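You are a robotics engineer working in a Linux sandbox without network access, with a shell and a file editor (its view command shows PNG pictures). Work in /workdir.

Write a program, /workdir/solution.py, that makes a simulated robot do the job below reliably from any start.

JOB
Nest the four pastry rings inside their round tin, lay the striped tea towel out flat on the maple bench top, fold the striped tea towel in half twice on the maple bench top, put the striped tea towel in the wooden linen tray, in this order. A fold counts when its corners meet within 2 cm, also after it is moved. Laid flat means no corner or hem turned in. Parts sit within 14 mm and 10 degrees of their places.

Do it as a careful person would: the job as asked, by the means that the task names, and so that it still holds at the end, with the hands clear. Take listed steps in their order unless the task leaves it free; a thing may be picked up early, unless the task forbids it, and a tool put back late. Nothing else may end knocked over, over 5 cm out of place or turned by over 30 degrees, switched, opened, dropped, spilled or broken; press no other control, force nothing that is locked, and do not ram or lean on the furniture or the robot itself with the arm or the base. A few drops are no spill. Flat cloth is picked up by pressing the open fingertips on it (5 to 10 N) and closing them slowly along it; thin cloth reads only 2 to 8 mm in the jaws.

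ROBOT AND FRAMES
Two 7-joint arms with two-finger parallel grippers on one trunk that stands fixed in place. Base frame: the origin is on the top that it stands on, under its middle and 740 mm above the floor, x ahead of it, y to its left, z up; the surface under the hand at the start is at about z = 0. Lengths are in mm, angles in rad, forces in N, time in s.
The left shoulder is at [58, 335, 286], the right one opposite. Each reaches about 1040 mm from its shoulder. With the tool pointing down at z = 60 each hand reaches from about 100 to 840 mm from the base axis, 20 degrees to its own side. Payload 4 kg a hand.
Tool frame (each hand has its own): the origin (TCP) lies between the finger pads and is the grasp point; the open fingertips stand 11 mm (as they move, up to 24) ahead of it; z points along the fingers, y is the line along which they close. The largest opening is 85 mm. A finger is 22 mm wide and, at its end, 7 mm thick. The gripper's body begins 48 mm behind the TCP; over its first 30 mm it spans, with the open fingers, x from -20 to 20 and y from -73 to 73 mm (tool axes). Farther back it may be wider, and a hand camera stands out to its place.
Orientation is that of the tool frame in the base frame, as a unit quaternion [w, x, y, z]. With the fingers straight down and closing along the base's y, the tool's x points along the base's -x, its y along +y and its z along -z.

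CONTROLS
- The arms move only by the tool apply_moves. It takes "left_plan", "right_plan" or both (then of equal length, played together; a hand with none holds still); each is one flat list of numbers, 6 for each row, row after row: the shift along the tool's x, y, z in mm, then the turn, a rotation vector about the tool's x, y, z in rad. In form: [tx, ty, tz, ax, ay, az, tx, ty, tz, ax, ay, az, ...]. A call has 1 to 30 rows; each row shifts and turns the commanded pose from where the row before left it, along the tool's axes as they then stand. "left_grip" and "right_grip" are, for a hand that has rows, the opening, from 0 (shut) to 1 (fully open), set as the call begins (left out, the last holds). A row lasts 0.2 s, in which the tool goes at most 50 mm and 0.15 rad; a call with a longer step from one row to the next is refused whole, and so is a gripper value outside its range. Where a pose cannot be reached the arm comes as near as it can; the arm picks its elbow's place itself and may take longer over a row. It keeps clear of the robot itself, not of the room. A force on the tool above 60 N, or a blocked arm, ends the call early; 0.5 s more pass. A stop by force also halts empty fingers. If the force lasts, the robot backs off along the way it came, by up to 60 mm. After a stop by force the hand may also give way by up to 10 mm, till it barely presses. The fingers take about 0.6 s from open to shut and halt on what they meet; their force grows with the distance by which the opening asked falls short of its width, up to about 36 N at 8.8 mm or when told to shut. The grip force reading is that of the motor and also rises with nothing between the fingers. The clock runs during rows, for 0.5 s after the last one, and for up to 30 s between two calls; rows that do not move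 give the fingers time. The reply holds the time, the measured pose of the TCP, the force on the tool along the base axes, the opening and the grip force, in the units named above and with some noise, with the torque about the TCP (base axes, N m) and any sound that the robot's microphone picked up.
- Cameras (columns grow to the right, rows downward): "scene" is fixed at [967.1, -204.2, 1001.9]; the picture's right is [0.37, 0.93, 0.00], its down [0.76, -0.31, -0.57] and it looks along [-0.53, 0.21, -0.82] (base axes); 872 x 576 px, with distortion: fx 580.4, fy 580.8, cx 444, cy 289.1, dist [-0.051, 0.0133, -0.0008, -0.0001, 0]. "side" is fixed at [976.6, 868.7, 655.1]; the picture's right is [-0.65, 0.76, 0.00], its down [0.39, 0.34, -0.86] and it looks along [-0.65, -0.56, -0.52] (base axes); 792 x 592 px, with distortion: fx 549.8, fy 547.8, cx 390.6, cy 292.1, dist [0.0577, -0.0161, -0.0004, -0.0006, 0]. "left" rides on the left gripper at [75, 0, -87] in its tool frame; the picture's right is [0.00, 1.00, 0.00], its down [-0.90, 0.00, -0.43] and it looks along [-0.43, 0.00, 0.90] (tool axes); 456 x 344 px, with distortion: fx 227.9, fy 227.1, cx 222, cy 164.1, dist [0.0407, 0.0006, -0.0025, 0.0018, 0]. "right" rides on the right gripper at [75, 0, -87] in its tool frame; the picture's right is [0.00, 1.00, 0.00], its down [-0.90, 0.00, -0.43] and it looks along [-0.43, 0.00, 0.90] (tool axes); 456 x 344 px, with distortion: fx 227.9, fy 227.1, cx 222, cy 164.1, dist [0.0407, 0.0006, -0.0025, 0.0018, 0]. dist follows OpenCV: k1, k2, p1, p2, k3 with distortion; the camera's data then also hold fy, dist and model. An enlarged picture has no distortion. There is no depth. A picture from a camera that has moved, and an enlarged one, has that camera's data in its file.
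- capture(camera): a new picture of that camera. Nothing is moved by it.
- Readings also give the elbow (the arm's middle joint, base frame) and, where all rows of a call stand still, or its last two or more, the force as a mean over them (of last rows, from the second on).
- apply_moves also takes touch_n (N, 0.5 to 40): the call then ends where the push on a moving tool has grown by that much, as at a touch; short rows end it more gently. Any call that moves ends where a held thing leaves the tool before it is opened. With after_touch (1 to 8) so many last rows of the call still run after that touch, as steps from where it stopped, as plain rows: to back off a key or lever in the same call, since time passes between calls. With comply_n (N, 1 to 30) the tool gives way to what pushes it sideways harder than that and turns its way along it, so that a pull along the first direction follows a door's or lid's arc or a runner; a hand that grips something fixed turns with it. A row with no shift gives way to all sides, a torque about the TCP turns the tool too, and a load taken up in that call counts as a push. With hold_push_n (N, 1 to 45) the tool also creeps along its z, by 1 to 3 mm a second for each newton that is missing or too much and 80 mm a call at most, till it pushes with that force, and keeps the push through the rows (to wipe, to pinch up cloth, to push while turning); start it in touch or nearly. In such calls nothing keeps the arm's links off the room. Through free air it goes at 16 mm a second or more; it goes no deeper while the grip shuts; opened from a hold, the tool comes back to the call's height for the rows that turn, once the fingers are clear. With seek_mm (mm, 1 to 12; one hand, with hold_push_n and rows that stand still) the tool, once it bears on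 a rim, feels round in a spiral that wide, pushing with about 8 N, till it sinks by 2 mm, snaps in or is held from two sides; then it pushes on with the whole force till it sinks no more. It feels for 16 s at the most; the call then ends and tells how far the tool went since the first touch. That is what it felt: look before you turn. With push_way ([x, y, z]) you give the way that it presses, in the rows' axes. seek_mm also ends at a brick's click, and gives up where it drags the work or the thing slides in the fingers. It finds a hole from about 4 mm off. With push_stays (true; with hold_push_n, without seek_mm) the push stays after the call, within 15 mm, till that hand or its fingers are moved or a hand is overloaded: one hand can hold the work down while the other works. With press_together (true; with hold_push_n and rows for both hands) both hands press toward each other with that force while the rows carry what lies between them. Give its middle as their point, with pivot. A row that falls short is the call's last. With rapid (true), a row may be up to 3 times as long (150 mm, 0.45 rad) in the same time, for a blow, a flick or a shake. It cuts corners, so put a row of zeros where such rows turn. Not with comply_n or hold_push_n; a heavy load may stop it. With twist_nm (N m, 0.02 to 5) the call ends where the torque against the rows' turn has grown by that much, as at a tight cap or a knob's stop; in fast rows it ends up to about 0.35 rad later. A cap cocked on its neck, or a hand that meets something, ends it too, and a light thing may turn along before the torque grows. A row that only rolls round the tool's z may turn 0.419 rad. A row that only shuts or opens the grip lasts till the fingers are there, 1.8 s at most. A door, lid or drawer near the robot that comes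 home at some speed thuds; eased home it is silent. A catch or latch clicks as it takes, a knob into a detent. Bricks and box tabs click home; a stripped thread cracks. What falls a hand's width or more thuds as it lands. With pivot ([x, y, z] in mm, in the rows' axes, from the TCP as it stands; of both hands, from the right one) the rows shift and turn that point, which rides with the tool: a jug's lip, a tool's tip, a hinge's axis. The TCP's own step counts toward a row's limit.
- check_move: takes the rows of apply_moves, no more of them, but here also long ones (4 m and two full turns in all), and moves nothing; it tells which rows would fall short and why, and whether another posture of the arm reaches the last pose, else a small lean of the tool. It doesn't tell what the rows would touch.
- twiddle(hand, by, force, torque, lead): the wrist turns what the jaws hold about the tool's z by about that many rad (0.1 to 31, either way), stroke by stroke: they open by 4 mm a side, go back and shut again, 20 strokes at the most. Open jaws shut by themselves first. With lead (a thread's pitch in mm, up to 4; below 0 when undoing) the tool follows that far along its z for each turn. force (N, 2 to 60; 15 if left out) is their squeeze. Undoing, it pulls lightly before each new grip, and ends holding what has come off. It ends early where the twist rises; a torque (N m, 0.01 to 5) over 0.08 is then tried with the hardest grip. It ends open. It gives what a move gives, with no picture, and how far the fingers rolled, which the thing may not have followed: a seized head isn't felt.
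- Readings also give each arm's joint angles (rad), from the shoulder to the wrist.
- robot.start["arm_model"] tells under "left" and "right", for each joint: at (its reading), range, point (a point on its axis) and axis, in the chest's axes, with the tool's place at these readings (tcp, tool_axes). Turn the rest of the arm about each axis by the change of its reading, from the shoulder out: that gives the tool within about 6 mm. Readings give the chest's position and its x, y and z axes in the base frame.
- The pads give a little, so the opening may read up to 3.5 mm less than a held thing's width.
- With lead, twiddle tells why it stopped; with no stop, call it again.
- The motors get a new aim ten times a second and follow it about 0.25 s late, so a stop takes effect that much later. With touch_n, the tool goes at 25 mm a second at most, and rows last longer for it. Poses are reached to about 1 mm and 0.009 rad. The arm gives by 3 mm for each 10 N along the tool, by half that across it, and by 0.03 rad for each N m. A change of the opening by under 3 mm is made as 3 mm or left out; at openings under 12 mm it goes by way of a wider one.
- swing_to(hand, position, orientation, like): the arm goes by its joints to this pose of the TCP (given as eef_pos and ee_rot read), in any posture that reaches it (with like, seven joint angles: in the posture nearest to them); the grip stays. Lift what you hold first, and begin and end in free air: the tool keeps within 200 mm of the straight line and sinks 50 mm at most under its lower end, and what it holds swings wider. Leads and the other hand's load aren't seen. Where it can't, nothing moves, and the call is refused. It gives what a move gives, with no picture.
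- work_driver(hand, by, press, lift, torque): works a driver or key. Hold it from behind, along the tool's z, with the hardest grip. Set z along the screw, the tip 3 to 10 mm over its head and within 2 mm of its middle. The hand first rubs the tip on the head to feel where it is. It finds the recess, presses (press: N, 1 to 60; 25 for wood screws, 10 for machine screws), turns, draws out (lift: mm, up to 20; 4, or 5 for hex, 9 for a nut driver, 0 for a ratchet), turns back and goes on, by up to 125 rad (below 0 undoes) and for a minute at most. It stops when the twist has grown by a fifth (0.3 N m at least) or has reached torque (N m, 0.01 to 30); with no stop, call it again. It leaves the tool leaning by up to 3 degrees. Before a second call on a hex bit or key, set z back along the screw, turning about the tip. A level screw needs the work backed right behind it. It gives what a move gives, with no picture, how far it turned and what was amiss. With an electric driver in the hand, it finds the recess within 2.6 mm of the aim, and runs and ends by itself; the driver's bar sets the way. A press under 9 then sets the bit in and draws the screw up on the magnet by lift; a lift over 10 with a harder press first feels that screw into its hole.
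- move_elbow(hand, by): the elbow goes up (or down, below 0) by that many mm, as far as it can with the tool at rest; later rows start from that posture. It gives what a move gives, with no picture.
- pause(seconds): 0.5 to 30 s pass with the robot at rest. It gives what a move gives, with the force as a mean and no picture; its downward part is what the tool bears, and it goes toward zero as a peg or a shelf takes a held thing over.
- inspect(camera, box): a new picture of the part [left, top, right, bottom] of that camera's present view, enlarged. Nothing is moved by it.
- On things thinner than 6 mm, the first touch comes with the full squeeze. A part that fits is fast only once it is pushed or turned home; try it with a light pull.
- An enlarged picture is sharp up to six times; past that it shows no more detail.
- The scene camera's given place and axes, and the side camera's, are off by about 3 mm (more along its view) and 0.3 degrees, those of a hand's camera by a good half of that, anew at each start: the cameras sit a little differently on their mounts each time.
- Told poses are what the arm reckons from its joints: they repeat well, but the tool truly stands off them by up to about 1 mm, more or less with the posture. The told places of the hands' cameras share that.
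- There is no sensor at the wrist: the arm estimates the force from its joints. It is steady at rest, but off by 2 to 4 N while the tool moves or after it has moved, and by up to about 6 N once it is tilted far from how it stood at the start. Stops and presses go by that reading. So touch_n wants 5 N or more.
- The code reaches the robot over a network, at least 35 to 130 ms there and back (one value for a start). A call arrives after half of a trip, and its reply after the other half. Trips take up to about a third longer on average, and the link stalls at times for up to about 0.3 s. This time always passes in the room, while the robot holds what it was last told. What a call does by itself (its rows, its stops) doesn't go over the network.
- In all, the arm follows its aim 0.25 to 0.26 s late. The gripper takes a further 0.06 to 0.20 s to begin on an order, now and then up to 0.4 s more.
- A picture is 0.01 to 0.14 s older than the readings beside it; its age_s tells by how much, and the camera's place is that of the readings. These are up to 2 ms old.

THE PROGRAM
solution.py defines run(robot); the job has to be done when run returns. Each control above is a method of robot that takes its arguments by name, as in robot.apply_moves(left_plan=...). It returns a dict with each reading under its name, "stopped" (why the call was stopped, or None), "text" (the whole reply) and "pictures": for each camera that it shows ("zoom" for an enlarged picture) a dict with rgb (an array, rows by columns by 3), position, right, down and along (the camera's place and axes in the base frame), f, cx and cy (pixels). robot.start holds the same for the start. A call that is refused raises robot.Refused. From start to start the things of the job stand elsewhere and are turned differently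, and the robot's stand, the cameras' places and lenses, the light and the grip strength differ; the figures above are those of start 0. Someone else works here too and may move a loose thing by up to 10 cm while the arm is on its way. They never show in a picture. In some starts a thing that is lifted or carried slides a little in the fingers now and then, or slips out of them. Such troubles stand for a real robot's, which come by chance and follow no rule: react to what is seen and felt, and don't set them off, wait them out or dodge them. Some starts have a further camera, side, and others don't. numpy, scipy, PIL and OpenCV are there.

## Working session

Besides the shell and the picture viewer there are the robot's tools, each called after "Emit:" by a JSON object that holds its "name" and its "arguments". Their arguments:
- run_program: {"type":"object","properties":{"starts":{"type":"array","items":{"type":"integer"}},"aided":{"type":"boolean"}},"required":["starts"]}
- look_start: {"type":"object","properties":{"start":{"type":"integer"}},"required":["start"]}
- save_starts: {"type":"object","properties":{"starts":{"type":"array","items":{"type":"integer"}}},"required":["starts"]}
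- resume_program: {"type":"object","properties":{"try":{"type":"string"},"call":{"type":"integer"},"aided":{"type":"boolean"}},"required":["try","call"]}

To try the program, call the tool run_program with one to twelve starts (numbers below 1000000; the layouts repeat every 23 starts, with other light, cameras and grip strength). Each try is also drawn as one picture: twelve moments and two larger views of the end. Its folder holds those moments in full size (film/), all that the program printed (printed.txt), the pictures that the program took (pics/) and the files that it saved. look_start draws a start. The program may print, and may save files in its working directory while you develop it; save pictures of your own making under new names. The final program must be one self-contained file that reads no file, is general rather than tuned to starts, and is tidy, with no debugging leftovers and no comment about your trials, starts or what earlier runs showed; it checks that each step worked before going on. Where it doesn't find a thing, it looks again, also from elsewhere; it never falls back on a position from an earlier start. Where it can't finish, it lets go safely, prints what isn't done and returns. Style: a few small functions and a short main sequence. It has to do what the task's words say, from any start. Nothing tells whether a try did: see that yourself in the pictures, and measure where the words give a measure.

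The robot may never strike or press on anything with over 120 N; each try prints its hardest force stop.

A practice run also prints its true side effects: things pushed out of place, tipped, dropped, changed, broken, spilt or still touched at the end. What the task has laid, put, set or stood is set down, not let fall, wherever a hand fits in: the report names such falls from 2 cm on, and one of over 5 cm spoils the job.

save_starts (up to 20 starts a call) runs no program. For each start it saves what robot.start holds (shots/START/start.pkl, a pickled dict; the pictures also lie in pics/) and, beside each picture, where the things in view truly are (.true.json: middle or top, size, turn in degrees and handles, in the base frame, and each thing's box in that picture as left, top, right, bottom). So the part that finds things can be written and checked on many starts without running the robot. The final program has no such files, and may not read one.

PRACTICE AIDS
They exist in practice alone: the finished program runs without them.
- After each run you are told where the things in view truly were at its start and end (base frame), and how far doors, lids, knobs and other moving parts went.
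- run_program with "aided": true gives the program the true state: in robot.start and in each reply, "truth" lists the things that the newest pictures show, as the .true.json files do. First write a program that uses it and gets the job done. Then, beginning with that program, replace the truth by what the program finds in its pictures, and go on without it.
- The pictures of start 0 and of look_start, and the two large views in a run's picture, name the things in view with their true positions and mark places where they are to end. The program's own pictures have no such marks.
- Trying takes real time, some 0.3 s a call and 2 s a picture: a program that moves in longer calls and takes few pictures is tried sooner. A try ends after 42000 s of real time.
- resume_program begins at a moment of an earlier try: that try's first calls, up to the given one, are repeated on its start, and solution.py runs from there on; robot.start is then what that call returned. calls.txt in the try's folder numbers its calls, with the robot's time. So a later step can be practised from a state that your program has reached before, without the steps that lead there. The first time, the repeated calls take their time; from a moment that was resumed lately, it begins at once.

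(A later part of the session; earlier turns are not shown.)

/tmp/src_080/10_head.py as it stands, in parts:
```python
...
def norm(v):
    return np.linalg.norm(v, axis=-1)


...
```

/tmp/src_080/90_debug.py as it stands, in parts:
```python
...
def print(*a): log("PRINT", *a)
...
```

Emit:
{"name": "run_program", "arguments": {"starts": [164,165,166,167,168,169,170,171,172,173,174,175]}}

```text
start 164: the program ran to its end; ended at 780 s after 503 calls; force stops 0; side effects: none; picture: runs/080_start164/film.png
truly, at the start (base frame, mm): shallow round tin middle [533.0, 329.0, 17.0], turned 106.0 degrees; red pastry ring middle [485.0, 397.0, 24.0], turned -169.0 degrees; yellow pastry ring middle [331.0, 336.0, 24.0], turned -83.0 degrees; green pastry ring middle [509.0, 477.0, 24.0], turned 119.0 degrees; blue pastry ring middle [433.0, 296.0, 22.0], turned -126.0 degrees; striped tea towel middle [380.0, 98.0, 22.0], its own corners [[372.0, 127.0, 1.0], [280.0, 16.0, 1.0], [387.0, 29.0, 32.0], [499.0, 230.0, 2.0]], 21% lying open; maple bench top top [182.0, 30.0, 0.0], turned 90.0 degrees; wooden linen tray top [332.0, -360.0, 6.0], turned 77.0 degrees; long drying board middle [419.0, 397.0, 5.0], turned 97.0 degrees
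truly, at the end (base frame, mm): shallow round tin middle [532.0, 328.0, 17.0], turned 104.0 degrees; red pastry ring middle [533.0, 328.0, 27.0], turned -105.0 degrees; yellow pastry ring middle [532.0, 328.0, 27.0], turned -86.0 degrees; green pastry ring middle [533.0, 328.0, 27.0], turned 98.0 degrees; blue pastry ring middle [531.0, 329.0, 27.0], turned -33.0 degrees; striped tea towel middle [334.0, -363.0, 10.0], its own corners [[431.0, -458.0, 7.0], [431.0, -458.0, 13.0], [431.0, -470.0, 12.0], [422.0, -452.0, 17.0]], 27% lying open; maple bench top top [182.0, 30.0, 0.0], turned 90.0 degrees; wooden linen tray top [337.0, -365.0, 6.0], turned 79.0 degrees; wooden linen tray middle [337.0, -365.0, 15.0], turned 79.0 degrees; long drying board middle [419.0, 397.0, 5.0], turned 97.0 degrees
truly, parts that move: cream bakery box lid flap turns from 90 (shut) to 0 (open) degrees: 0 at the start, 0 to 0 on the way, 0 at the end; cream bakery box right lid wing turns from 90 (shut) to 0 (open) degrees: 0 at the start, 0 to 0 on the way, 0 at the end; cream bakery box lid turns from 90 (shut) to 0 (open) degrees: 0 at the start, 0 to 0 on the way, 0 at the end; cream bakery box right back ear turns from 90 (shut) to 0 (open) degrees: 0 at the start, 0 to 0 on the way, 0 at the end; cream bakery box right front ear turns from 90 (shut) to 0 (open) degrees: -0 at the start, -0 to -0 on the way, -0 at the end; cream bakery box inner wall turns from 90 (shut) to 0 (open) degrees: 0 at the start, 0 to 0 on the way, 0 at the end; cream bakery box front wall turns from 90 (shut) to 0 (open) degrees: -0 at the start, -0 to -0 on the way, -0 at the end; cream bakery box right side turns from 90 (shut) to 0 (open) degrees: 0 at the start, 0 to 0 on the way, 0 at the end

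start 165: the program ran to its end; ended at 562 s after 357 calls; force stops 0; side effects: none; picture: runs/080_start165/film.png
truly, at the start (base frame, mm): shallow round tin middle [491.0, 571.0, 17.0], turned -113.0 degrees; red pastry ring middle [337.0, 591.0, 24.0], turned 91.0 degrees; yellow pastry ring middle [435.0, 313.0, 14.0], turned -169.0 degrees; green pastry ring middle [285.0, 456.0, 24.0], turned 48.0 degrees; blue pastry ring middle [372.0, 468.0, 24.0], turned -177.0 degrees; striped tea towel middle [410.0, 94.0, 22.0], its own corners [[411.0, 135.0, 1.0], [314.0, 7.0, 1.0], [442.0, 38.0, 35.0], [549.0, 206.0, 2.0]], 20% lying open; maple bench top top [182.0, 130.0, 0.0], turned 90.0 degrees; wooden linen tray top [347.0, -270.0, 6.0], turned 105.0 degrees; long drying board middle [402.0, 500.0, 5.0], turned 90.0 degrees; wooden linen tray middle [347.0, -270.0, 15.0], turned 105.0 degrees
truly, at the end (base frame, mm): shallow round tin middle [491.0, 571.0, 17.0], turned -113.0 degrees; red pastry ring middle [492.0, 571.0, 27.0], turned 78.0 degrees; yellow pastry ring middle [492.0, 571.0, 27.0], turned -138.0 degrees; green pastry ring middle [492.0, 571.0, 27.0], turned 48.0 degrees; blue pastry ring middle [490.0, 570.0, 27.0], turned -179.0 degrees; striped tea towel middle [356.0, -270.0, 10.0], its own corners [[485.0, -314.0, 17.0], [490.0, -314.0, 9.0], [487.0, -312.0, 8.0], [483.0, -313.0, 7.0]], 26% lying open; maple bench top top [182.0, 130.0, 0.0], turned 90.0 degrees; wooden linen tray top [354.0, -264.0, 6.0], turned 105.0 degrees; long drying board middle [402.0, 500.0, 5.0], turned 90.0 degrees; wooden linen tray middle [354.0, -264.0, 15.0], turned 105.0 degrees
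truly, parts that move: small pan clasp turns from 0 (shut) to 90 (open) degrees: 90 at the start, 90 to 90 on the way, 90 at the end; cream bakery box right lid wing turns from 90 (shut) to 0 (open) degrees: 0 at the start, 0 to 0 on the way, 0 at the end; cream bakery box right back ear turns from 90 (shut) to 0 (open) degrees: 0 at the start, 0 to 0 on the way, 0 at the end; cream bakery box lid flap turns from 90 (shut) to 0 (open) degrees: 0 at the start, 0 to 0 on the way, 0 at the end; cream bakery box lid turns from 90 (shut) to 0 (open) degrees: 0 at the start, 0 to 0 on the way, 0 at the end; cream bakery box back wall turns from 90 (shut) to 0 (open) degrees: -0 at the start, -0 to -0 on the way, -0 at the end; cream bakery box right front ear turns from 90 (shut) to 0 (open) degrees: -0 at the start, -0 to -0 on the way, -0 at the end; cream bakery box inner wall turns from 90 (shut) to 0 (open) degrees: 0 at the start, 0 to 0 on the way, 0 at the end

start 166: the program ran to its end; ended at 633 s after 400 calls; force stops 0; side effects: none; picture: runs/080_start166/film.png
truly, at the start (base frame, mm): shallow round tin middle [483.0, 432.0, 17.0], turned -108.0 degrees; red pastry ring middle [486.0, 353.0, 24.0], turned 164.0 degrees; yellow pastry ring middle [341.0, 401.0, 24.0], turned 30.0 degrees; green pastry ring middle [360.0, 476.0, 24.0], turned 65.0 degrees; blue pastry ring middle [407.0, 302.0, 20.0], turned 65.0 degrees; striped tea towel middle [395.0, 109.0, 22.0], its own corners [[381.0, 131.0, 1.0], [287.0, 35.0, 1.0], [411.0, 46.0, 33.0], [539.0, 222.0, 2.0]], 22% lying open; maple bench top top [182.0, 80.0, 0.0], turned 90.0 degrees; wooden linen tray top [371.0, -344.0, 6.0], turned 90.0 degrees; long drying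 board middle [418.0, 418.0, 5.0], turned 91.0 degrees
truly, at the end (base frame, mm): shallow round tin middle [483.0, 433.0, 17.0], turned -108.0 degrees; red pastry ring middle [482.0, 432.0, 27.0], turned 107.0 degrees; yellow pastry ring middle [482.0, 432.0, 27.0], turned 0.0 degrees; green pastry ring middle [482.0, 433.0, 27.0], turned 53.0 degrees; blue pastry ring middle [483.0, 433.0, 27.0], turned 25.0 degrees; striped tea towel middle [379.0, -353.0, 10.0], its own corners [[492.0, -432.0, 8.0], [489.0, -428.0, 7.0], [489.0, -435.0, 15.0], [492.0, -436.0, 10.0]], 26% lying open; maple bench top top [182.0, 80.0, 0.0], turned 90.0 degrees; wooden linen tray top [374.0, -349.0, 6.0], turned 90.0 degrees; wooden linen tray middle [374.0, -349.0, 15.0], turned 90.0 degrees; long drying board middle [418.0, 418.0, 5.0], turned 91.0 degrees
truly, parts that move: small pan clasp turns from 0 (shut) to 90 (open) degrees: 90 at the start, 90 to 90 on the way, 90 at the end; cream bakery box right lid wing turns from 90 (shut) to 0 (open) degrees: 0 at the start, 0 to 0 on the way, 0 at the end; cream bakery box lid flap turns from 90 (shut) to 0 (open) degrees: 0 at the start, 0 to 0 on the way, 0 at the end; cream bakery box lid turns from 90 (shut) to 0 (open) degrees: 0 at the start, 0 to 0 on the way, 0 at the end; cream bakery box right back ear turns from 90 (shut) to 0 (open) degrees: 0 at the start, 0 to 0 on the way, 0 at the end; cream bakery box right side turns from 90 (shut) to 0 (open) degrees: 0 at the start, 0 to 0 on the way, 0 at the end; cream bakery box back wall turns from 90 (shut) to 0 (open) degrees: -0 at the start, -0 to -0 on the way, -0 at the end; cream bakery box right front ear turns from 90 (shut) to 0 (open) degrees: -0 at the start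, -0 to -0 on the way, -0 at the end

start 167: the program ran to its end; ended at 560 s after 332 calls; force stops 0; side effects: none; picture: runs/080_start167/film.png
truly, at the start (base frame, mm): shallow round tin middle [525.0, 359.0, 17.0], turned 51.0 degrees; red pastry ring middle [503.0, 475.0, 24.0], turned 76.0 degrees; yellow pastry ring middle [424.0, 257.0, 14.0], turned 148.0 degrees; green pastry ring middle [291.0, 371.0, 24.0], turned 67.0 degrees; blue pastry ring middle [403.0, 344.0, 24.0], turned -90.0 degrees; striped tea towel middle [392.0, 94.0, 22.0], its own corners [[398.0, 135.0, 1.0], [319.0, -7.0, 1.0], [425.0, 41.0, 26.0], [500.0, 243.0, 2.0]], 21% lying open; maple bench top top [182.0, 30.0, 0.0], turned 90.0 degrees; wooden linen tray top [346.0, -391.0, 6.0], turned 93.0 degrees; long drying board middle [408.0, 392.0, 5.0], turned 90.0 degrees
truly, at the end (base frame, mm): shallow round tin middle [525.0, 359.0, 17.0], turned 51.0 degrees; red pastry ring middle [524.0, 358.0, 27.0], turned 61.0 degrees; yellow pastry ring middle [525.0, 359.0, 27.0], turned -144.0 degrees; green pastry ring middle [524.0, 359.0, 27.0], turned 60.0 degrees; blue pastry ring middle [525.0, 358.0, 27.0], turned -111.0 degrees; striped tea towel middle [349.0, -401.0, 10.0], its own corners [[463.0, -480.0, 14.0], [468.0, -482.0, 11.0], [462.0, -480.0, 9.0], [460.0, -475.0, 7.0]], 26% lying open; maple bench top top [182.0, 30.0, 0.0], turned 90.0 degrees; wooden linen tray top [350.0, -396.0, 6.0], turned 92.0 degrees; wooden linen tray middle [350.0, -396.0, 15.0], turned 92.0 degrees; long drying board middle [408.0, 392.0, 5.0], turned 90.0 degrees
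truly, parts that move: small pan clasp turns from 0 (shut) to 90 (open) degrees: 90 at the start, 90 to 90 on the way, 90 at the end; cream bakery box right lid wing turns from 90 (shut) to 0 (open) degrees: 0 at the start, 0 to 0 on the way, 0 at the end; cream bakery box lid flap turns from 90 (shut) to 0 (open) degrees: 0 at the start, 0 to 0 on the way, 0 at the end; cream bakery box right back ear turns from 90 (shut) to 0 (open) degrees: 0 at the start, 0 to 0 on the way, 0 at the end; cream bakery box lid turns from 90 (shut) to 0 (open) degrees: 0 at the start, 0 to 0 on the way, 0 at the end; cream bakery box right side turns from 90 (shut) to 0 (open) degrees: 0 at the start, 0 to 0 on the way, 0 at the end; cream bakery box right front ear turns from 90 (shut) to 0 (open) degrees: -0 at the start, -0 to -0 on the way, -0 at the end; cream bakery box back wall turns from 90 (shut) to 0 (open) degrees: -0 at the start, -0 to -0 on the way, -0 at the end

start 168: the program ran to its end; ended at 582 s after 379 calls; force stops 0; side effects: none; picture: runs/080_start168/film.png
truly, at the start (base frame, mm): shallow round tin middle [503.0, 343.0, 17.0], turned 96.0 degrees; red pastry ring middle [461.0, 523.0, 15.0], turned -1.0 degrees; yellow pastry ring middle [435.0, 196.0, 14.0], turned -126.0 degrees; green pastry ring middle [376.0, 483.0, 24.0], turned -85.0 degrees; blue pastry ring middle [379.0, 396.0, 24.0], turned -111.0 degrees; striped tea towel middle [338.0, -10.0, 24.0], its own corners [[323.0, 20.0, 1.0], [244.0, -87.0, 1.0], [351.0, -76.0, 23.0], [467.0, 91.0, 1.0]], 19% lying open; maple bench top top [182.0, 30.0, 0.0], turned 90.0 degrees; wooden linen tray top [329.0, -374.0, 6.0], turned 71.0 degrees; long drying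 board middle [402.0, 400.0, 5.0], turned 90.0 degrees
truly, at the end (base frame, mm): shallow round tin middle [503.0, 343.0, 17.0], turned 96.0 degrees; red pastry ring middle [503.0, 342.0, 27.0], turned 180.0 degrees; yellow pastry ring middle [503.0, 343.0, 27.0], turned -106.0 degrees; green pastry ring middle [504.0, 343.0, 27.0], turned -139.0 degrees; blue pastry ring middle [503.0, 343.0, 27.0], turned -121.0 degrees; striped tea towel middle [342.0, -379.0, 9.0], its own corners [[428.0, -485.0, 13.0], [428.0, -489.0, 9.0], [432.0, -487.0, 8.0], [430.0, -484.0, 7.0]], 27% lying open; maple bench top top [182.0, 30.0, 0.0], turned 90.0 degrees; wooden linen tray top [334.0, -379.0, 6.0], turned 70.0 degrees; wooden linen tray middle [334.0, -379.0, 15.0], turned 70.0 degrees; long drying board middle [402.0, 400.0, 5.0], turned 90.0 degrees
truly, parts that move: cream bakery box right lid wing turns from 90 (shut) to 0 (open) degrees: 0 at the start, 0 to 0 on the way, 0 at the end; cream bakery box right back ear turns from 90 (shut) to 0 (open) degrees: 0 at the start, 0 to 0 on the way, 0 at the end; cream bakery box right side turns from 90 (shut) to 0 (open) degrees: 0 at the start, 0 to 0 on the way, 0 at the end; cream bakery box right front ear turns from 90 (shut) to 0 (open) degrees: -0 at the start, -0 to -0 on the way, -0 at the end

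start 169: the program ran to its end; ended at 945 s after 583 calls; force stops 0; side effects: none; picture: runs/080_start169/film.png
truly, at the start (base frame, mm): shallow round tin middle [485.0, 473.0, 17.0], turned 69.0 degrees; red pastry ring middle [501.0, 308.0, 24.0], turned -30.0 degrees; yellow pastry ring middle [375.0, 402.0, 24.0], turned 131.0 degrees; green pastry ring middle [385.0, 486.0, 24.0], turned -119.0 degrees; blue pastry ring middle [388.0, 255.0, 14.0], turned -47.0 degrees; striped tea towel middle [367.0, -15.0, 21.0], its own corners [[367.0, 25.0, 1.0], [285.0, -114.0, 1.0], [394.0, -82.0, 23.0], [488.0, 111.0, 2.0]], 20% lying open; maple bench top top [182.0, 30.0, 0.0], turned 90.0 degrees; wooden linen tray top [335.0, -351.0, 6.0], turned 80.0 degrees; long drying board middle [402.0, 400.0, 5.0], turned 90.0 degrees
truly, at the end (base frame, mm): shallow round tin middle [485.0, 474.0, 17.0], turned 68.0 degrees; red pastry ring middle [485.0, 473.0, 27.0], turned -12.0 degrees; yellow pastry ring middle [484.0, 473.0, 27.0], turned 106.0 degrees; green pastry ring middle [485.0, 474.0, 27.0], turned -127.0 degrees; blue pastry ring middle [485.0, 473.0, 27.0], turned 10.0 degrees; striped tea towel middle [336.0, -363.0, 10.0], its own corners [[428.0, -462.0, 7.0], [434.0, -461.0, 7.0], [435.0, -465.0, 8.0], [430.0, -458.0, 12.0]], 26% lying open; maple bench top top [182.0, 30.0, 0.0], turned 90.0 degrees; wooden linen tray top [341.0, -355.0, 6.0], turned 81.0 degrees; wooden linen tray middle [341.0, -355.0, 15.0], turned 81.0 degrees; long drying board middle [401.0, 402.0, 5.0], turned 89.0 degrees
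truly, parts that move: cream bakery box right lid wing turns from 90 (shut) to 0 (open) degrees: 0 at the start, 0 to 0 on the way, 0 at the end; cream bakery box right back ear turns from 90 (shut) to 0 (open) degrees: 0 at the start, 0 to 0 on the way, 0 at the end; cream bakery box right front ear turns from 90 (shut) to 0 (open) degrees: -0 at the start, -0 to -0 on the way, -0 at the end; cream bakery box right side turns from 90 (shut) to 0 (open) degrees: 0 at the start, 0 to 0 on the way, 0 at the end

start 170: the program ran to its end; ended at 473 s after 316 calls; force stops 0; side effects: none; picture: runs/080_start170/film.png
truly, at the start (base frame, mm): shallow round tin middle [503.0, 492.0, 17.0], turned 26.0 degrees; red pastry ring middle [524.0, 357.0, 24.0], turned -87.0 degrees; yellow pastry ring middle [398.0, 257.0, 14.0], turned -42.0 degrees; green pastry ring middle [308.0, 472.0, 24.0], turned -19.0 degrees; blue pastry ring middle [450.0, 366.0, 24.0], turned 142.0 degrees; striped tea towel middle [406.0, 64.0, 21.0], its own corners [[397.0, 95.0, 1.0], [304.0, -20.0, 1.0], [418.0, -6.0, 26.0], [551.0, 177.0, 2.0]], 21% lying open; maple bench top top [182.0, 30.0, 0.0], turned 90.0 degrees; wooden linen tray top [328.0, -384.0, 6.0], turned 76.0 degrees; long drying board middle [398.0, 395.0, 5.0], turned 100.0 degrees
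truly, at the end (base frame, mm): shallow round tin middle [503.0, 492.0, 17.0], turned 26.0 degrees; red pastry ring middle [503.0, 492.0, 27.0], turned -70.0 degrees; yellow pastry ring middle [503.0, 493.0, 27.0], turned -11.0 degrees; green pastry ring middle [504.0, 492.0, 27.0], turned -28.0 degrees; blue pastry ring middle [502.0, 492.0, 27.0], turned 134.0 degrees; striped tea towel middle [340.0, -389.0, 9.0], its own corners [[431.0, -489.0, 16.0], [434.0, -494.0, 10.0], [432.0, -492.0, 9.0], [430.0, -491.0, 7.0]], 26% lying open; maple bench top top [182.0, 30.0, 0.0], turned 90.0 degrees; wooden linen tray top [334.0, -389.0, 6.0], turned 76.0 degrees; wooden linen tray middle [334.0, -389.0, 15.0], turned 76.0 degrees; long drying board middle [399.0, 395.0, 5.0], turned 100.0 degrees
truly, parts that move: small pan clasp turns from 0 (shut) to 90 (open) degrees: 90 at the start, 90 to 90 on the way, 90 at the end; cream bakery box right lid wing turns from 90 (shut) to 0 (open) degrees: 0 at the start, 0 to 0 on the way, 0 at the end; cream bakery box lid flap turns from 90 (shut) to 0 (open) degrees: 0 at the start, 0 to 0 on the way, 0 at the end; cream bakery box right back ear turns from 90 (shut) to 0 (open) degrees: 0 at the start, 0 to 0 on the way, 0 at the end; cream bakery box lid turns from 90 (shut) to 0 (open) degrees: 0 at the start, 0 to 0 on the way, 0 at the end; cream bakery box right front ear turns from 90 (shut) to 0 (open) degrees: -0 at the start, -0 to -0 on the way, -0 at the end; cream bakery box inner wall turns from 90 (shut) to 0 (open) degrees: 0 at the start, 0 to 0 on the way, 0 at the end; cream bakery box wall top turns from 90 (shut) to 0 (open) degrees: -0 at the start, -0 to -0 on the way, -0 at the end

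start 171: the program ran to its end; ended at 508 s after 335 calls; force stops 0; side effects: none; picture: runs/080_start171/film.png
truly, at the start (base frame, mm): shallow round tin middle [496.0, 541.0, 17.0], turned 28.0 degrees; red pastry ring middle [509.0, 426.0, 24.0], turned 160.0 degrees; yellow pastry ring middle [389.0, 324.0, 14.0], turned 114.0 degrees; green pastry ring middle [333.0, 537.0, 24.0], turned -87.0 degrees; blue pastry ring middle [423.0, 445.0, 24.0], turned -87.0 degrees; striped tea towel middle [359.0, 122.0, 20.0], its own corners [[356.0, 164.0, 1.0], [270.0, 27.0, 1.0], [376.0, 66.0, 19.0], [479.0, 259.0, 1.0]], 19% lying open; maple bench top top [182.0, 130.0, 0.0], turned 90.0 degrees; wooden linen tray top [364.0, -282.0, 6.0], turned 96.0 degrees; long drying board middle [425.0, 493.0, 5.0], turned 93.0 degrees
truly, at the end (base frame, mm): shallow round tin middle [496.0, 541.0, 17.0], turned 28.0 degrees; red pastry ring middle [496.0, 540.0, 27.0], turned 174.0 degrees; yellow pastry ring middle [495.0, 541.0, 27.0], turned 148.0 degrees; green pastry ring middle [496.0, 541.0, 27.0], turned -99.0 degrees; blue pastry ring middle [495.0, 541.0, 27.0], turned -79.0 degrees; striped tea towel middle [371.0, -291.0, 9.0], its own corners [[486.0, -360.0, 15.0], [494.0, -361.0, 10.0], [492.0, -360.0, 8.0], [491.0, -354.0, 7.0]], 26% lying open; maple bench top top [182.0, 130.0, 0.0], turned 90.0 degrees; wooden linen tray top [370.0, -287.0, 6.0], turned 97.0 degrees; wooden linen tray middle [370.0, -287.0, 15.0], turned 97.0 degrees; long drying board middle [425.0, 493.0, 5.0], turned 93.0 degrees
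truly, parts that move: cream bakery box right lid wing turns from 90 (shut) to 0 (open) degrees: 0 at the start, 0 to 0 on the way, 0 at the end; cream bakery box right back ear turns from 90 (shut) to 0 (open) degrees: 0 at the start, 0 to 0 on the way, 0 at the end; cream bakery box right side turns from 90 (shut) to 0 (open) degrees: 0 at the start, 0 to 0 on the way, 0 at the end; cream bakery box right front ear turns from 90 (shut) to 0 (open) degrees: -0 at the start, -0 to -0 on the way, -0 at the end

start 172: the program ran to its end; ended at 514 s after 331 calls; force stops 0; side effects: none; picture: runs/080_start172/film.png
truly, at the start (base frame, mm): shallow round tin middle [510.0, 376.0, 17.0], turned -44.0 degrees; red pastry ring middle [448.0, 524.0, 15.0], turned 176.0 degrees; yellow pastry ring middle [351.0, 255.0, 14.0], turned -152.0 degrees; green pastry ring middle [312.0, 448.0, 24.0], turned -90.0 degrees; blue pastry ring middle [451.0, 211.0, 14.0], turned -89.0 degrees; striped tea towel middle [380.0, -18.0, 21.0], its own corners [[374.0, 23.0, 5.0], [291.0, -113.0, 1.0], [405.0, -75.0, 18.0], [507.0, 107.0, 2.0]], 19% lying open; wooden linen tray top [331.0, -372.0, 6.0], turned 79.0 degrees; long drying board middle [402.0, 400.0, 5.0], turned 90.0 degrees
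truly, at the end (base frame, mm): shallow round tin middle [510.0, 376.0, 17.0], turned -44.0 degrees; red pastry ring middle [508.0, 376.0, 27.0], turned 50.0 degrees; yellow pastry ring middle [510.0, 376.0, 27.0], turned -131.0 degrees; green pastry ring middle [511.0, 376.0, 27.0], turned -110.0 degrees; blue pastry ring middle [510.0, 376.0, 27.0], turned -66.0 degrees; striped tea towel middle [333.0, -377.0, 9.0], its own corners [[428.0, -475.0, 17.0], [431.0, -478.0, 13.0], [430.0, -482.0, 9.0], [426.0, -475.0, 7.0]], 27% lying open; maple bench top top [182.0, 30.0, 0.0], turned 90.0 degrees; wooden linen tray top [335.0, -371.0, 6.0], turned 78.0 degrees; wooden linen tray middle [335.0, -371.0, 15.0], turned 78.0 degrees; long drying board middle [402.0, 400.0, 5.0], turned 90.0 degrees
truly, parts that move: small pan clasp turns from 0 (shut) to 90 (open) degrees: 90 at the start, 90 to 90 on the way, 90 at the end; cream bakery box right lid wing turns from 90 (shut) to 0 (open) degrees: 0 at the start, 0 to 0 on the way, 0 at the end; cream bakery box lid flap turns from 90 (shut) to 0 (open) degrees: 0 at the start, 0 to 0 on the way, 0 at the end; cream bakery box lid turns from 90 (shut) to 0 (open) degrees: 0 at the start, 0 to 0 on the way, 0 at the end; cream bakery box right back ear turns from 90 (shut) to 0 (open) degrees: 0 at the start, 0 to 0 on the way, 0 at the end; cream bakery box right side turns from 90 (shut) to 0 (open) degrees: 0 at the start, 0 to 0 on the way, 0 at the end; cream bakery box back wall turns from 90 (shut) to 0 (open) degrees: -0 at the start, -0 to -0 on the way, -0 at the end; cream bakery box right front ear turns from 90 (shut) to 0 (open) degrees: -0 at the start, -0 to -0 on the way, -0 at the end

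start 173: the program ran to its end; ended at 868 s after 552 calls; force stops 0; side effects: none; picture: runs/080_start173/film.png
truly, at the start (base frame, mm): shallow round tin middle [507.0, 499.0, 17.0], turned 167.0 degrees; red pastry ring middle [395.0, 593.0, 24.0], turned -105.0 degrees; yellow pastry ring middle [402.0, 321.0, 14.0], turned 134.0 degrees; green pastry ring middle [335.0, 591.0, 24.0], turned -87.0 degrees; blue pastry ring middle [368.0, 463.0, 24.0], turned -122.0 degrees; striped tea towel middle [374.0, 87.0, 19.0], its own corners [[369.0, 123.0, 1.0], [308.0, -17.0, 1.0], [396.0, 31.0, 22.0], [478.0, 233.0, 2.0]], 20% lying open; maple bench top top [182.0, 130.0, 0.0], turned 90.0 degrees; wooden linen tray top [331.0, -299.0, 6.0], turned 89.0 degrees; long drying board middle [402.0, 500.0, 5.0], turned 90.0 degrees; wooden linen tray middle [331.0, -299.0, 15.0], turned 89.0 degrees
truly, at the end (base frame, mm): shallow round tin middle [507.0, 499.0, 17.0], turned 167.0 degrees; red pastry ring middle [507.0, 498.0, 27.0], turned -85.0 degrees; yellow pastry ring middle [507.0, 499.0, 27.0], turned 156.0 degrees; green pastry ring middle [507.0, 499.0, 27.0], turned -110.0 degrees; blue pastry ring middle [508.0, 499.0, 27.0], turned -124.0 degrees; striped tea towel middle [337.0, -309.0, 9.0], its own corners [[448.0, -384.0, 7.0], [454.0, -379.0, 8.0], [453.0, -393.0, 7.0], [444.0, -379.0, 13.0]], 26% lying open; maple bench top top [182.0, 130.0, 0.0], turned 90.0 degrees; wooden linen tray top [335.0, -306.0, 6.0], turned 90.0 degrees; wooden linen tray middle [335.0, -306.0, 15.0], turned 90.0 degrees; long drying board middle [402.0, 500.0, 5.0], turned 90.0 degrees
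truly, parts that move: small pan clasp turns from 0 (shut) to 90 (open) degrees: 90 at the start, 90 to 90 on the way, 90 at the end; cream bakery box right lid wing turns from 90 (shut) to 0 (open) degrees: 0 at the start, 0 to 0 on the way, 0 at the end; cream bakery box right back ear turns from 90 (shut) to 0 (open) degrees: 0 at the start, 0 to 0 on the way, 0 at the end; cream bakery box lid flap turns from 90 (shut) to 0 (open) degrees: 0 at the start, 0 to 0 on the way, 0 at the end; cream bakery box lid turns from 90 (shut) to 0 (open) degrees: 0 at the start, 0 to 0 on the way, 0 at the end; cream bakery box back wall turns from 90 (shut) to 0 (open) degrees: -0 at the start, -0 to -0 on the way, -0 at the end; cream bakery box right side turns from 90 (shut) to 0 (open) degrees: 0 at the start, 0 to 0 on the way, 0 at the end; cream bakery box right front ear turns from 90 (shut) to 0 (open) degrees: -0 at the start, -0 to -0 on the way, -0 at the end

start 174: the program ran to its end; ended at 506 s after 335 calls; force stops 0; side effects: none; picture: runs/080_start174/film.png
truly, at the start (base frame, mm): shallow round tin middle [514.0, 484.0, 17.0], turned 54.0 degrees; red pastry ring middle [296.0, 480.0, 24.0], turned 123.0 degrees; yellow pastry ring middle [404.0, 349.0, 14.0], turned 87.0 degrees; green pastry ring middle [327.0, 559.0, 24.0], turned -43.0 degrees; blue pastry ring middle [398.0, 455.0, 24.0], turned -89.0 degrees; striped tea towel middle [370.0, 170.0, 20.0], its own corners [[366.0, 205.0, 1.0], [277.0, 84.0, 1.0], [393.0, 112.0, 22.0], [502.0, 294.0, 1.0]], 20% lying open; maple bench top top [182.0, 130.0, 0.0], turned 90.0 degrees; wooden linen tray top [374.0, -285.0, 6.0], turned 83.0 degrees; long drying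 board middle [403.0, 503.0, 5.0], turned 91.0 degrees; wooden linen tray middle [374.0, -285.0, 15.0], turned 83.0 degrees
truly, at the end (base frame, mm): shallow round tin middle [514.0, 484.0, 17.0], turned 54.0 degrees; red pastry ring middle [513.0, 483.0, 27.0], turned 109.0 degrees; yellow pastry ring middle [513.0, 484.0, 27.0], turned 144.0 degrees; green pastry ring middle [514.0, 485.0, 27.0], turned -64.0 degrees; blue pastry ring middle [513.0, 484.0, 27.0], turned -99.0 degrees; striped tea towel middle [382.0, -290.0, 10.0], its own corners [[483.0, -382.0, 16.0], [486.0, -385.0, 14.0], [487.0, -382.0, 8.0], [484.0, -375.0, 7.0]], 26% lying open; maple bench top top [182.0, 130.0, 0.0], turned 90.0 degrees; wooden linen tray top [380.0, -290.0, 6.0], turned 84.0 degrees; wooden linen tray middle [380.0, -290.0, 15.0], turned 84.0 degrees; long drying board middle [403.0, 503.0, 5.0], turned 91.0 degrees
truly, parts that move: cream bakery box right lid wing turns from 90 (shut) to 0 (open) degrees: 0 at the start, 0 to 0 on the way, 0 at the end; cream bakery box right back ear turns from 90 (shut) to 0 (open) degrees: 0 at the start, 0 to 0 on the way, 0 at the end; cream bakery box right side turns from 90 (shut) to 0 (open) degrees: 0 at the start, 0 to 0 on the way, 0 at the end; cream bakery box right front ear turns from 90 (shut) to 0 (open) degrees: -0 at the start, -0 to -0 on the way, -0 at the end

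start 175: the program ran to its end; ended at 540 s after 346 calls; force stops 0; side effects: none; picture: runs/080_start175/film.png
truly, at the start (base frame, mm): shallow round tin middle [504.0, 477.0, 17.0], turned 77.0 degrees; red pastry ring middle [288.0, 527.0, 24.0], turned -24.0 degrees; yellow pastry ring middle [332.0, 460.0, 24.0], turned 54.0 degrees; green pastry ring middle [318.0, 597.0, 24.0], turned -27.0 degrees; blue pastry ring middle [343.0, 296.0, 14.0], turned -105.0 degrees; striped tea towel middle [347.0, 204.0, 21.0], its own corners [[351.0, 244.0, 1.0], [239.0, 131.0, 1.0], [353.0, 134.0, 20.0], [507.0, 300.0, 2.0]], 21% lying open; maple bench top top [182.0, 130.0, 0.0], turned 90.0 degrees; wooden linen tray top [381.0, -271.0, 6.0], turned 91.0 degrees; long drying board middle [388.0, 507.0, 5.0], turned 91.0 degrees
truly, at the end (base frame, mm): shallow round tin middle [504.0, 477.0, 17.0], turned 77.0 degrees; red pastry ring middle [504.0, 477.0, 27.0], turned -84.0 degrees; yellow pastry ring middle [504.0, 477.0, 27.0], turned 46.0 degrees; green pastry ring middle [503.0, 478.0, 27.0], turned -58.0 degrees; blue pastry ring middle [504.0, 478.0, 27.0], turned -36.0 degrees; striped tea towel middle [386.0, -278.0, 9.0], its own corners [[500.0, -351.0, 16.0], [508.0, -354.0, 12.0], [503.0, -354.0, 9.0], [502.0, -350.0, 7.0]], 27% lying open; maple bench top top [182.0, 130.0, 0.0], turned 90.0 degrees; wooden linen tray top [386.0, -276.0, 6.0], turned 92.0 degrees; long drying board middle [388.0, 507.0, 5.0], turned 91.0 degrees; wooden linen tray middle [386.0, -276.0, 15.0], turned 92.0 degrees
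```

```bash
cd /workdir; cat > dev/endq.py <<'EOF'
import numpy as np,sys
E={164:([[431,-458,7],[431,-458,13],[431,-470,12],[422,-452,17]],(334,-363),(337,-365),(332,-360)),
165:([[485,-314,17],[490,-314,9],[487,-312,8],[483,-313,7]],(356,-270),(354,-264),(347,-270)),
166:([[492,-432,8],[489,-428,7],[489,-435,15],[492,-436,10]],(379,-353),(374,-349),(371,-344)),
167:([[463,-480,14],[468,-482,11],[462,-480,9],[460,-475,7]],(349,-401),(350,-396),(346,-391)),
168:([[428,-485,13],[428,-489,9],[432,-487,8],[430,-484,7]],(342,-379),(334,-379),(329,-374)),
169:([[428,-462,7],[434,-461,7],[435,-465,8],[430,-458,12]],(336,-363),(341,-355),(335,-351)),
170:([[431,-489,16],[434,-494,10],[432,-492,9],[430,-491,7]],(340,-389),(334,-389),(328,-384)),
171:([[486,-360,15],[494,-361,10],[492,-360,8],[491,-354,7]],(371,-291),(370,-287),(364,-282)),
172:([[428,-475,17],[431,-478,13],[430,-482,9],[426,-475,7]],(333,-377),(335,-371),(331,-372)),
173:([[448,-384,7],[454,-379,8],[453,-393,7],[444,-379,13]],(337,-309),(335,-306),(331,-299)),
174:([[483,-382,16],[486,-385,14],[487,-382,8],[484,-375,7]],(382,-290),(380,-290),(374,-285)),
175:([[500,-351,16],[508,-354,12],[503,-354,9],[502,-350,7]],(386,-278),(386,-276),(381,-271))}
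for s,(c,t,tr,t0) in E.items():
    c=np.array(c,float); D=np.linalg.norm(c[:,None]-c,axis=-1).max(); d=np.linalg.norm(c[:,None,:2]-c[:,:2],axis=-1).max()
    print(s,f'3D {D:.1f} 2D {d:.1f}','towel-tray',np.subtract(t,tr),round(np.linalg.norm(np.subtract(t,tr)),1),'tray moved',np.subtract(tr,t0),'towel-tray0',round(np.linalg.norm(np.subtract(t,t0)),1))
EOF
python3 dev/endq.py; python3 dev/sum9.py 080; for d in runs/080_*; do echo ${d: -3} $(grep -h "top_shortfall\|GRIP\|NUDGE\|PRINT" $d/log.txt | sed 's/^[^ ]* //' | cut -c1-90| tr '\n' ';'); done
```

```text
164 3D 20.7 2D 20.1 towel-tray [-3  2] 3.6 tray moved [ 5 -5] towel-tray0 3.6
165 3D 10.2 2D 7.1 towel-tray [ 2 -6] 6.3 tray moved [7 6] towel-tray0 9.0
166 3D 10.6 2D 8.5 towel-tray [ 5 -4] 6.4 tray moved [ 3 -5] towel-tray0 12.0
167 3D 11.4 2D 10.6 towel-tray [-1 -5] 5.1 tray moved [ 4 -5] towel-tray0 10.4
168 3D 6.7 2D 5.4 towel-tray [8 0] 8.0 tray moved [ 5 -5] towel-tray0 13.9
169 3D 9.5 2D 8.6 towel-tray [-5 -8] 9.4 tray moved [ 6 -4] towel-tray0 12.0
170 3D 9.3 2D 5.8 towel-tray [6 0] 6.0 tray moved [ 6 -5] towel-tray0 13.0
171 3D 11.2 2D 8.1 towel-tray [ 1 -4] 4.1 tray moved [ 6 -5] towel-tray0 11.4
172 3D 10.8 2D 8.1 towel-tray [-2 -6] 6.3 tray moved [4 1] towel-tray0 5.4
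173 3D 17.7 2D 16.6 towel-tray [ 2 -3] 3.6 tray moved [ 4 -7] towel-tray0 11.7
174 3D 12.4 2D 10.2 towel-tray [2 0] 2.0 tray moved [ 6 -5] towel-tray0 9.4
175 3D 9.4 2D 8.5 towel-tray [ 0 -2] 2.0 tray moved [ 5 -5] towel-tray0 8.6
080 164 |163 t400 H I (16,9,7,2 a0.72) t344 t363 H I (9,7,4,2 a0.35) t439 H I (3,4,18,1) D (5,4,25,2) + O (0,4,12,2 a0.79) D (8,4,20,6) s2 (9,4,6,5) F1@569 F2 T =780
080 165 |160 t482 H I (0,10,3,9 a0.87) D (1,12,7,7 a0.92) + O (0,4,2,9 a0.79) D (5,4,2,12) s3 (5,3,0,3) F1@352 F2 T =562
080 166 |152 t480 H I (4,16,3,0 a0.64) t435 H I (4,6,2,0 a0.90) D (6,6,2,3) + O (0,5,6,0 a0.78) D (5,7,6,8) F1@420 F2 T =633
080 167 |158 t416 H I (0,10,6,0 a0.93) D (1,7,7,2) + O (0,3,4,0 a0.80) D (4,4,5,5) F1@334 F2 T =560
080 168 |195 t470 H I (2,4,4,3 a0.94) D (0,10,3,2) + O (0,5,3,0 a0.74) D (3,2,4,5) F1@372 F2 T =582
080 169 |157 t448 H I (1,6,7,2 a0.91) D (2,4,8,3) + O (0,18,9,0 a0.79) D (6,17,7,4) s1 (7,3,8,3) F1@359 F2 !commanded pose is now the measured one |413 t232 t215 t314 t484 H I (8,1,0,1 a0.92) D (10,2,4,2) + I (9,4,1,1 a0.93) D (9,2,5,3) F1@741 F2 T =945
080 170 |150 t485 H I (0,3,2,3 a0.91) D (0,2,2,5) F1@257 F2 T =473
080 171 |135 t450 H I (1,4,11,7 a0.93) D (1,2,11,5) + O (1,1,8,1 a0.80) D (5,2,8,5) F1@297 F2 T =508
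080 172 |189 t426 H I (0,5,4,2 a0.91) D (1,3,2,1) F1@301 F2 T =514
080 173 |149 t424 H I (8,2,30,2) D (11,3,29,2) t452 H I (1,3,13,1) D (3,3,14,1) + O (0,2,13,1 a0.79) D (5,3,14,5) s2 (6,2,12,4) t414 H I (9,6,5,14 a0.84) t476 H I (5,6,5,6) D (4,4,9,7) F1@656 F2 T =868
080 174 |146 t419 H I (1,5,10,0 a0.88) D (0,6,15,1) + O (1,14,5,1 a0.82) D (4,5,6,4) F1@304 F2 T =506
080 175 |143 t406 H I (0,5,31,2 a0.92) D (2,3,27,2) + O (1,2,3,1 a0.80) D (6,2,4,5) F1@324 F2 T =540
164 GRIP 2.90 3.20;< top_shortfall 10.77;GRIP 5.90 5.20;< top_shortfall 13.52;
165 GRIP 2.80 2.80;< top_shortfall 3.02;GRIP 6.80 4.80;< top_shortfall 5.27;
166 GRIP 2.30 2.80;< top_shortfall 2.26;GRIP 6.40 4.80;< top_shortfall 5.26;
167 GRIP 2.40 2.80;< top_shortfall 2.50;GRIP 6.40 4.40;< top_shortfall 2.75;
168 GRIP 2.30 2.90;< top_shortfall 3.52;GRIP 6.40 4.30;< top_shortfall 3.52;
169 PRINT Beginning again with the towel: stopped in row 1 (right hand): the held thing left t;GRIP 2.30 2.30;< top_shortfall 5.32;GRIP 6.30 4.30;< top_shortfall 10.57;
170 GRIP 2.80 2.80;< top_shortfall 6.57;GRIP 6.80 4.80;< top_shortfall 7.07;
171 GRIP 2.40 2.80;< top_shortfall 0.40;GRIP 6.40 4.40;< top_shortfall 2.65;
172 GRIP 2.70 2.70;< top_shortfall 4.00;GRIP 6.30 4.50;< top_shortfall 4.50;
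173 GRIP 2.60 2.60;< top_shortfall 14.95;GRIP 4.80 4.50;< top_shortfall 15.70;
174 GRIP 2.30 2.30;< top_shortfall 1.93;GRIP 5.70 4.60;< top_shortfall 1.68;
175 GRIP 2.30 2.70;< top_shortfall 5.56;GRIP 6.30 4.80;< top_shortfall 5.06;
```

View /workdir/runs/080_start164/film.png

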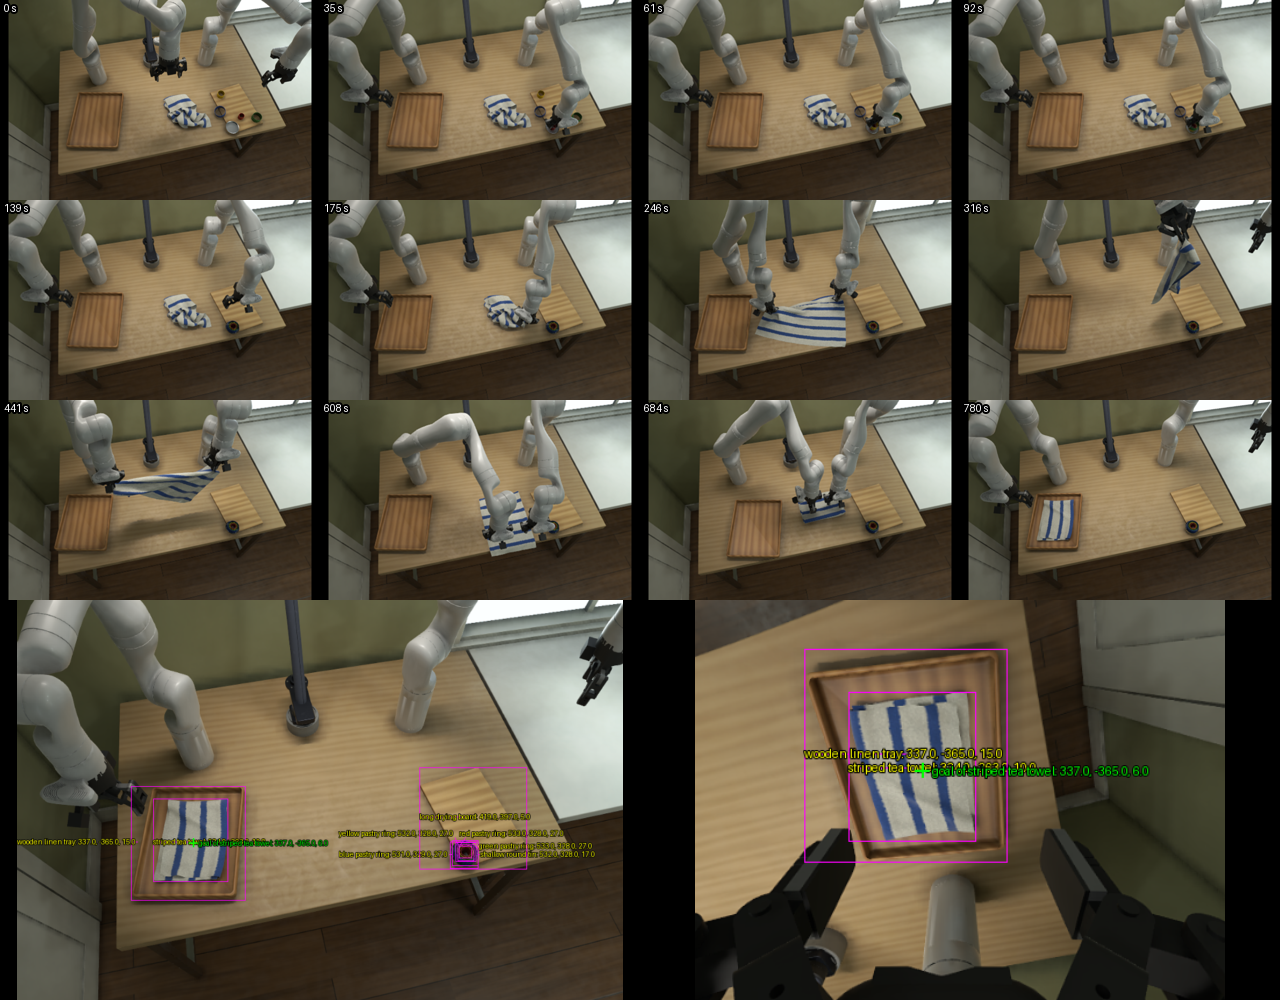

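```bash
cd /workdir; ls; cat mk.sh; wc -l src/*.py; diff -r src /tmp/src_080 && echo same
```

```text
__pycache__
dev
mk.sh
pics
runs
shots
solution.py
src
start0
v
#!/bin/bash
cd /workdir; if [ "$1" = final ]; then cat src/[1-8]*.py > solution.py; else cat src/[1-9]*.py "$@" > solution.py; fi; python3 -m py_compile solution.py; date
  113 src/10_head.py
  100 src/20_vision.py
  211 src/25_finders.py
   92 src/27_cloth.py
  297 src/30_robot.py
  288 src/40_rings.py
  115 src/45_tray.py
  533 src/50_towel.py
   20 src/80_main.py
   63 src/90_debug.py
 1832 total
same
```

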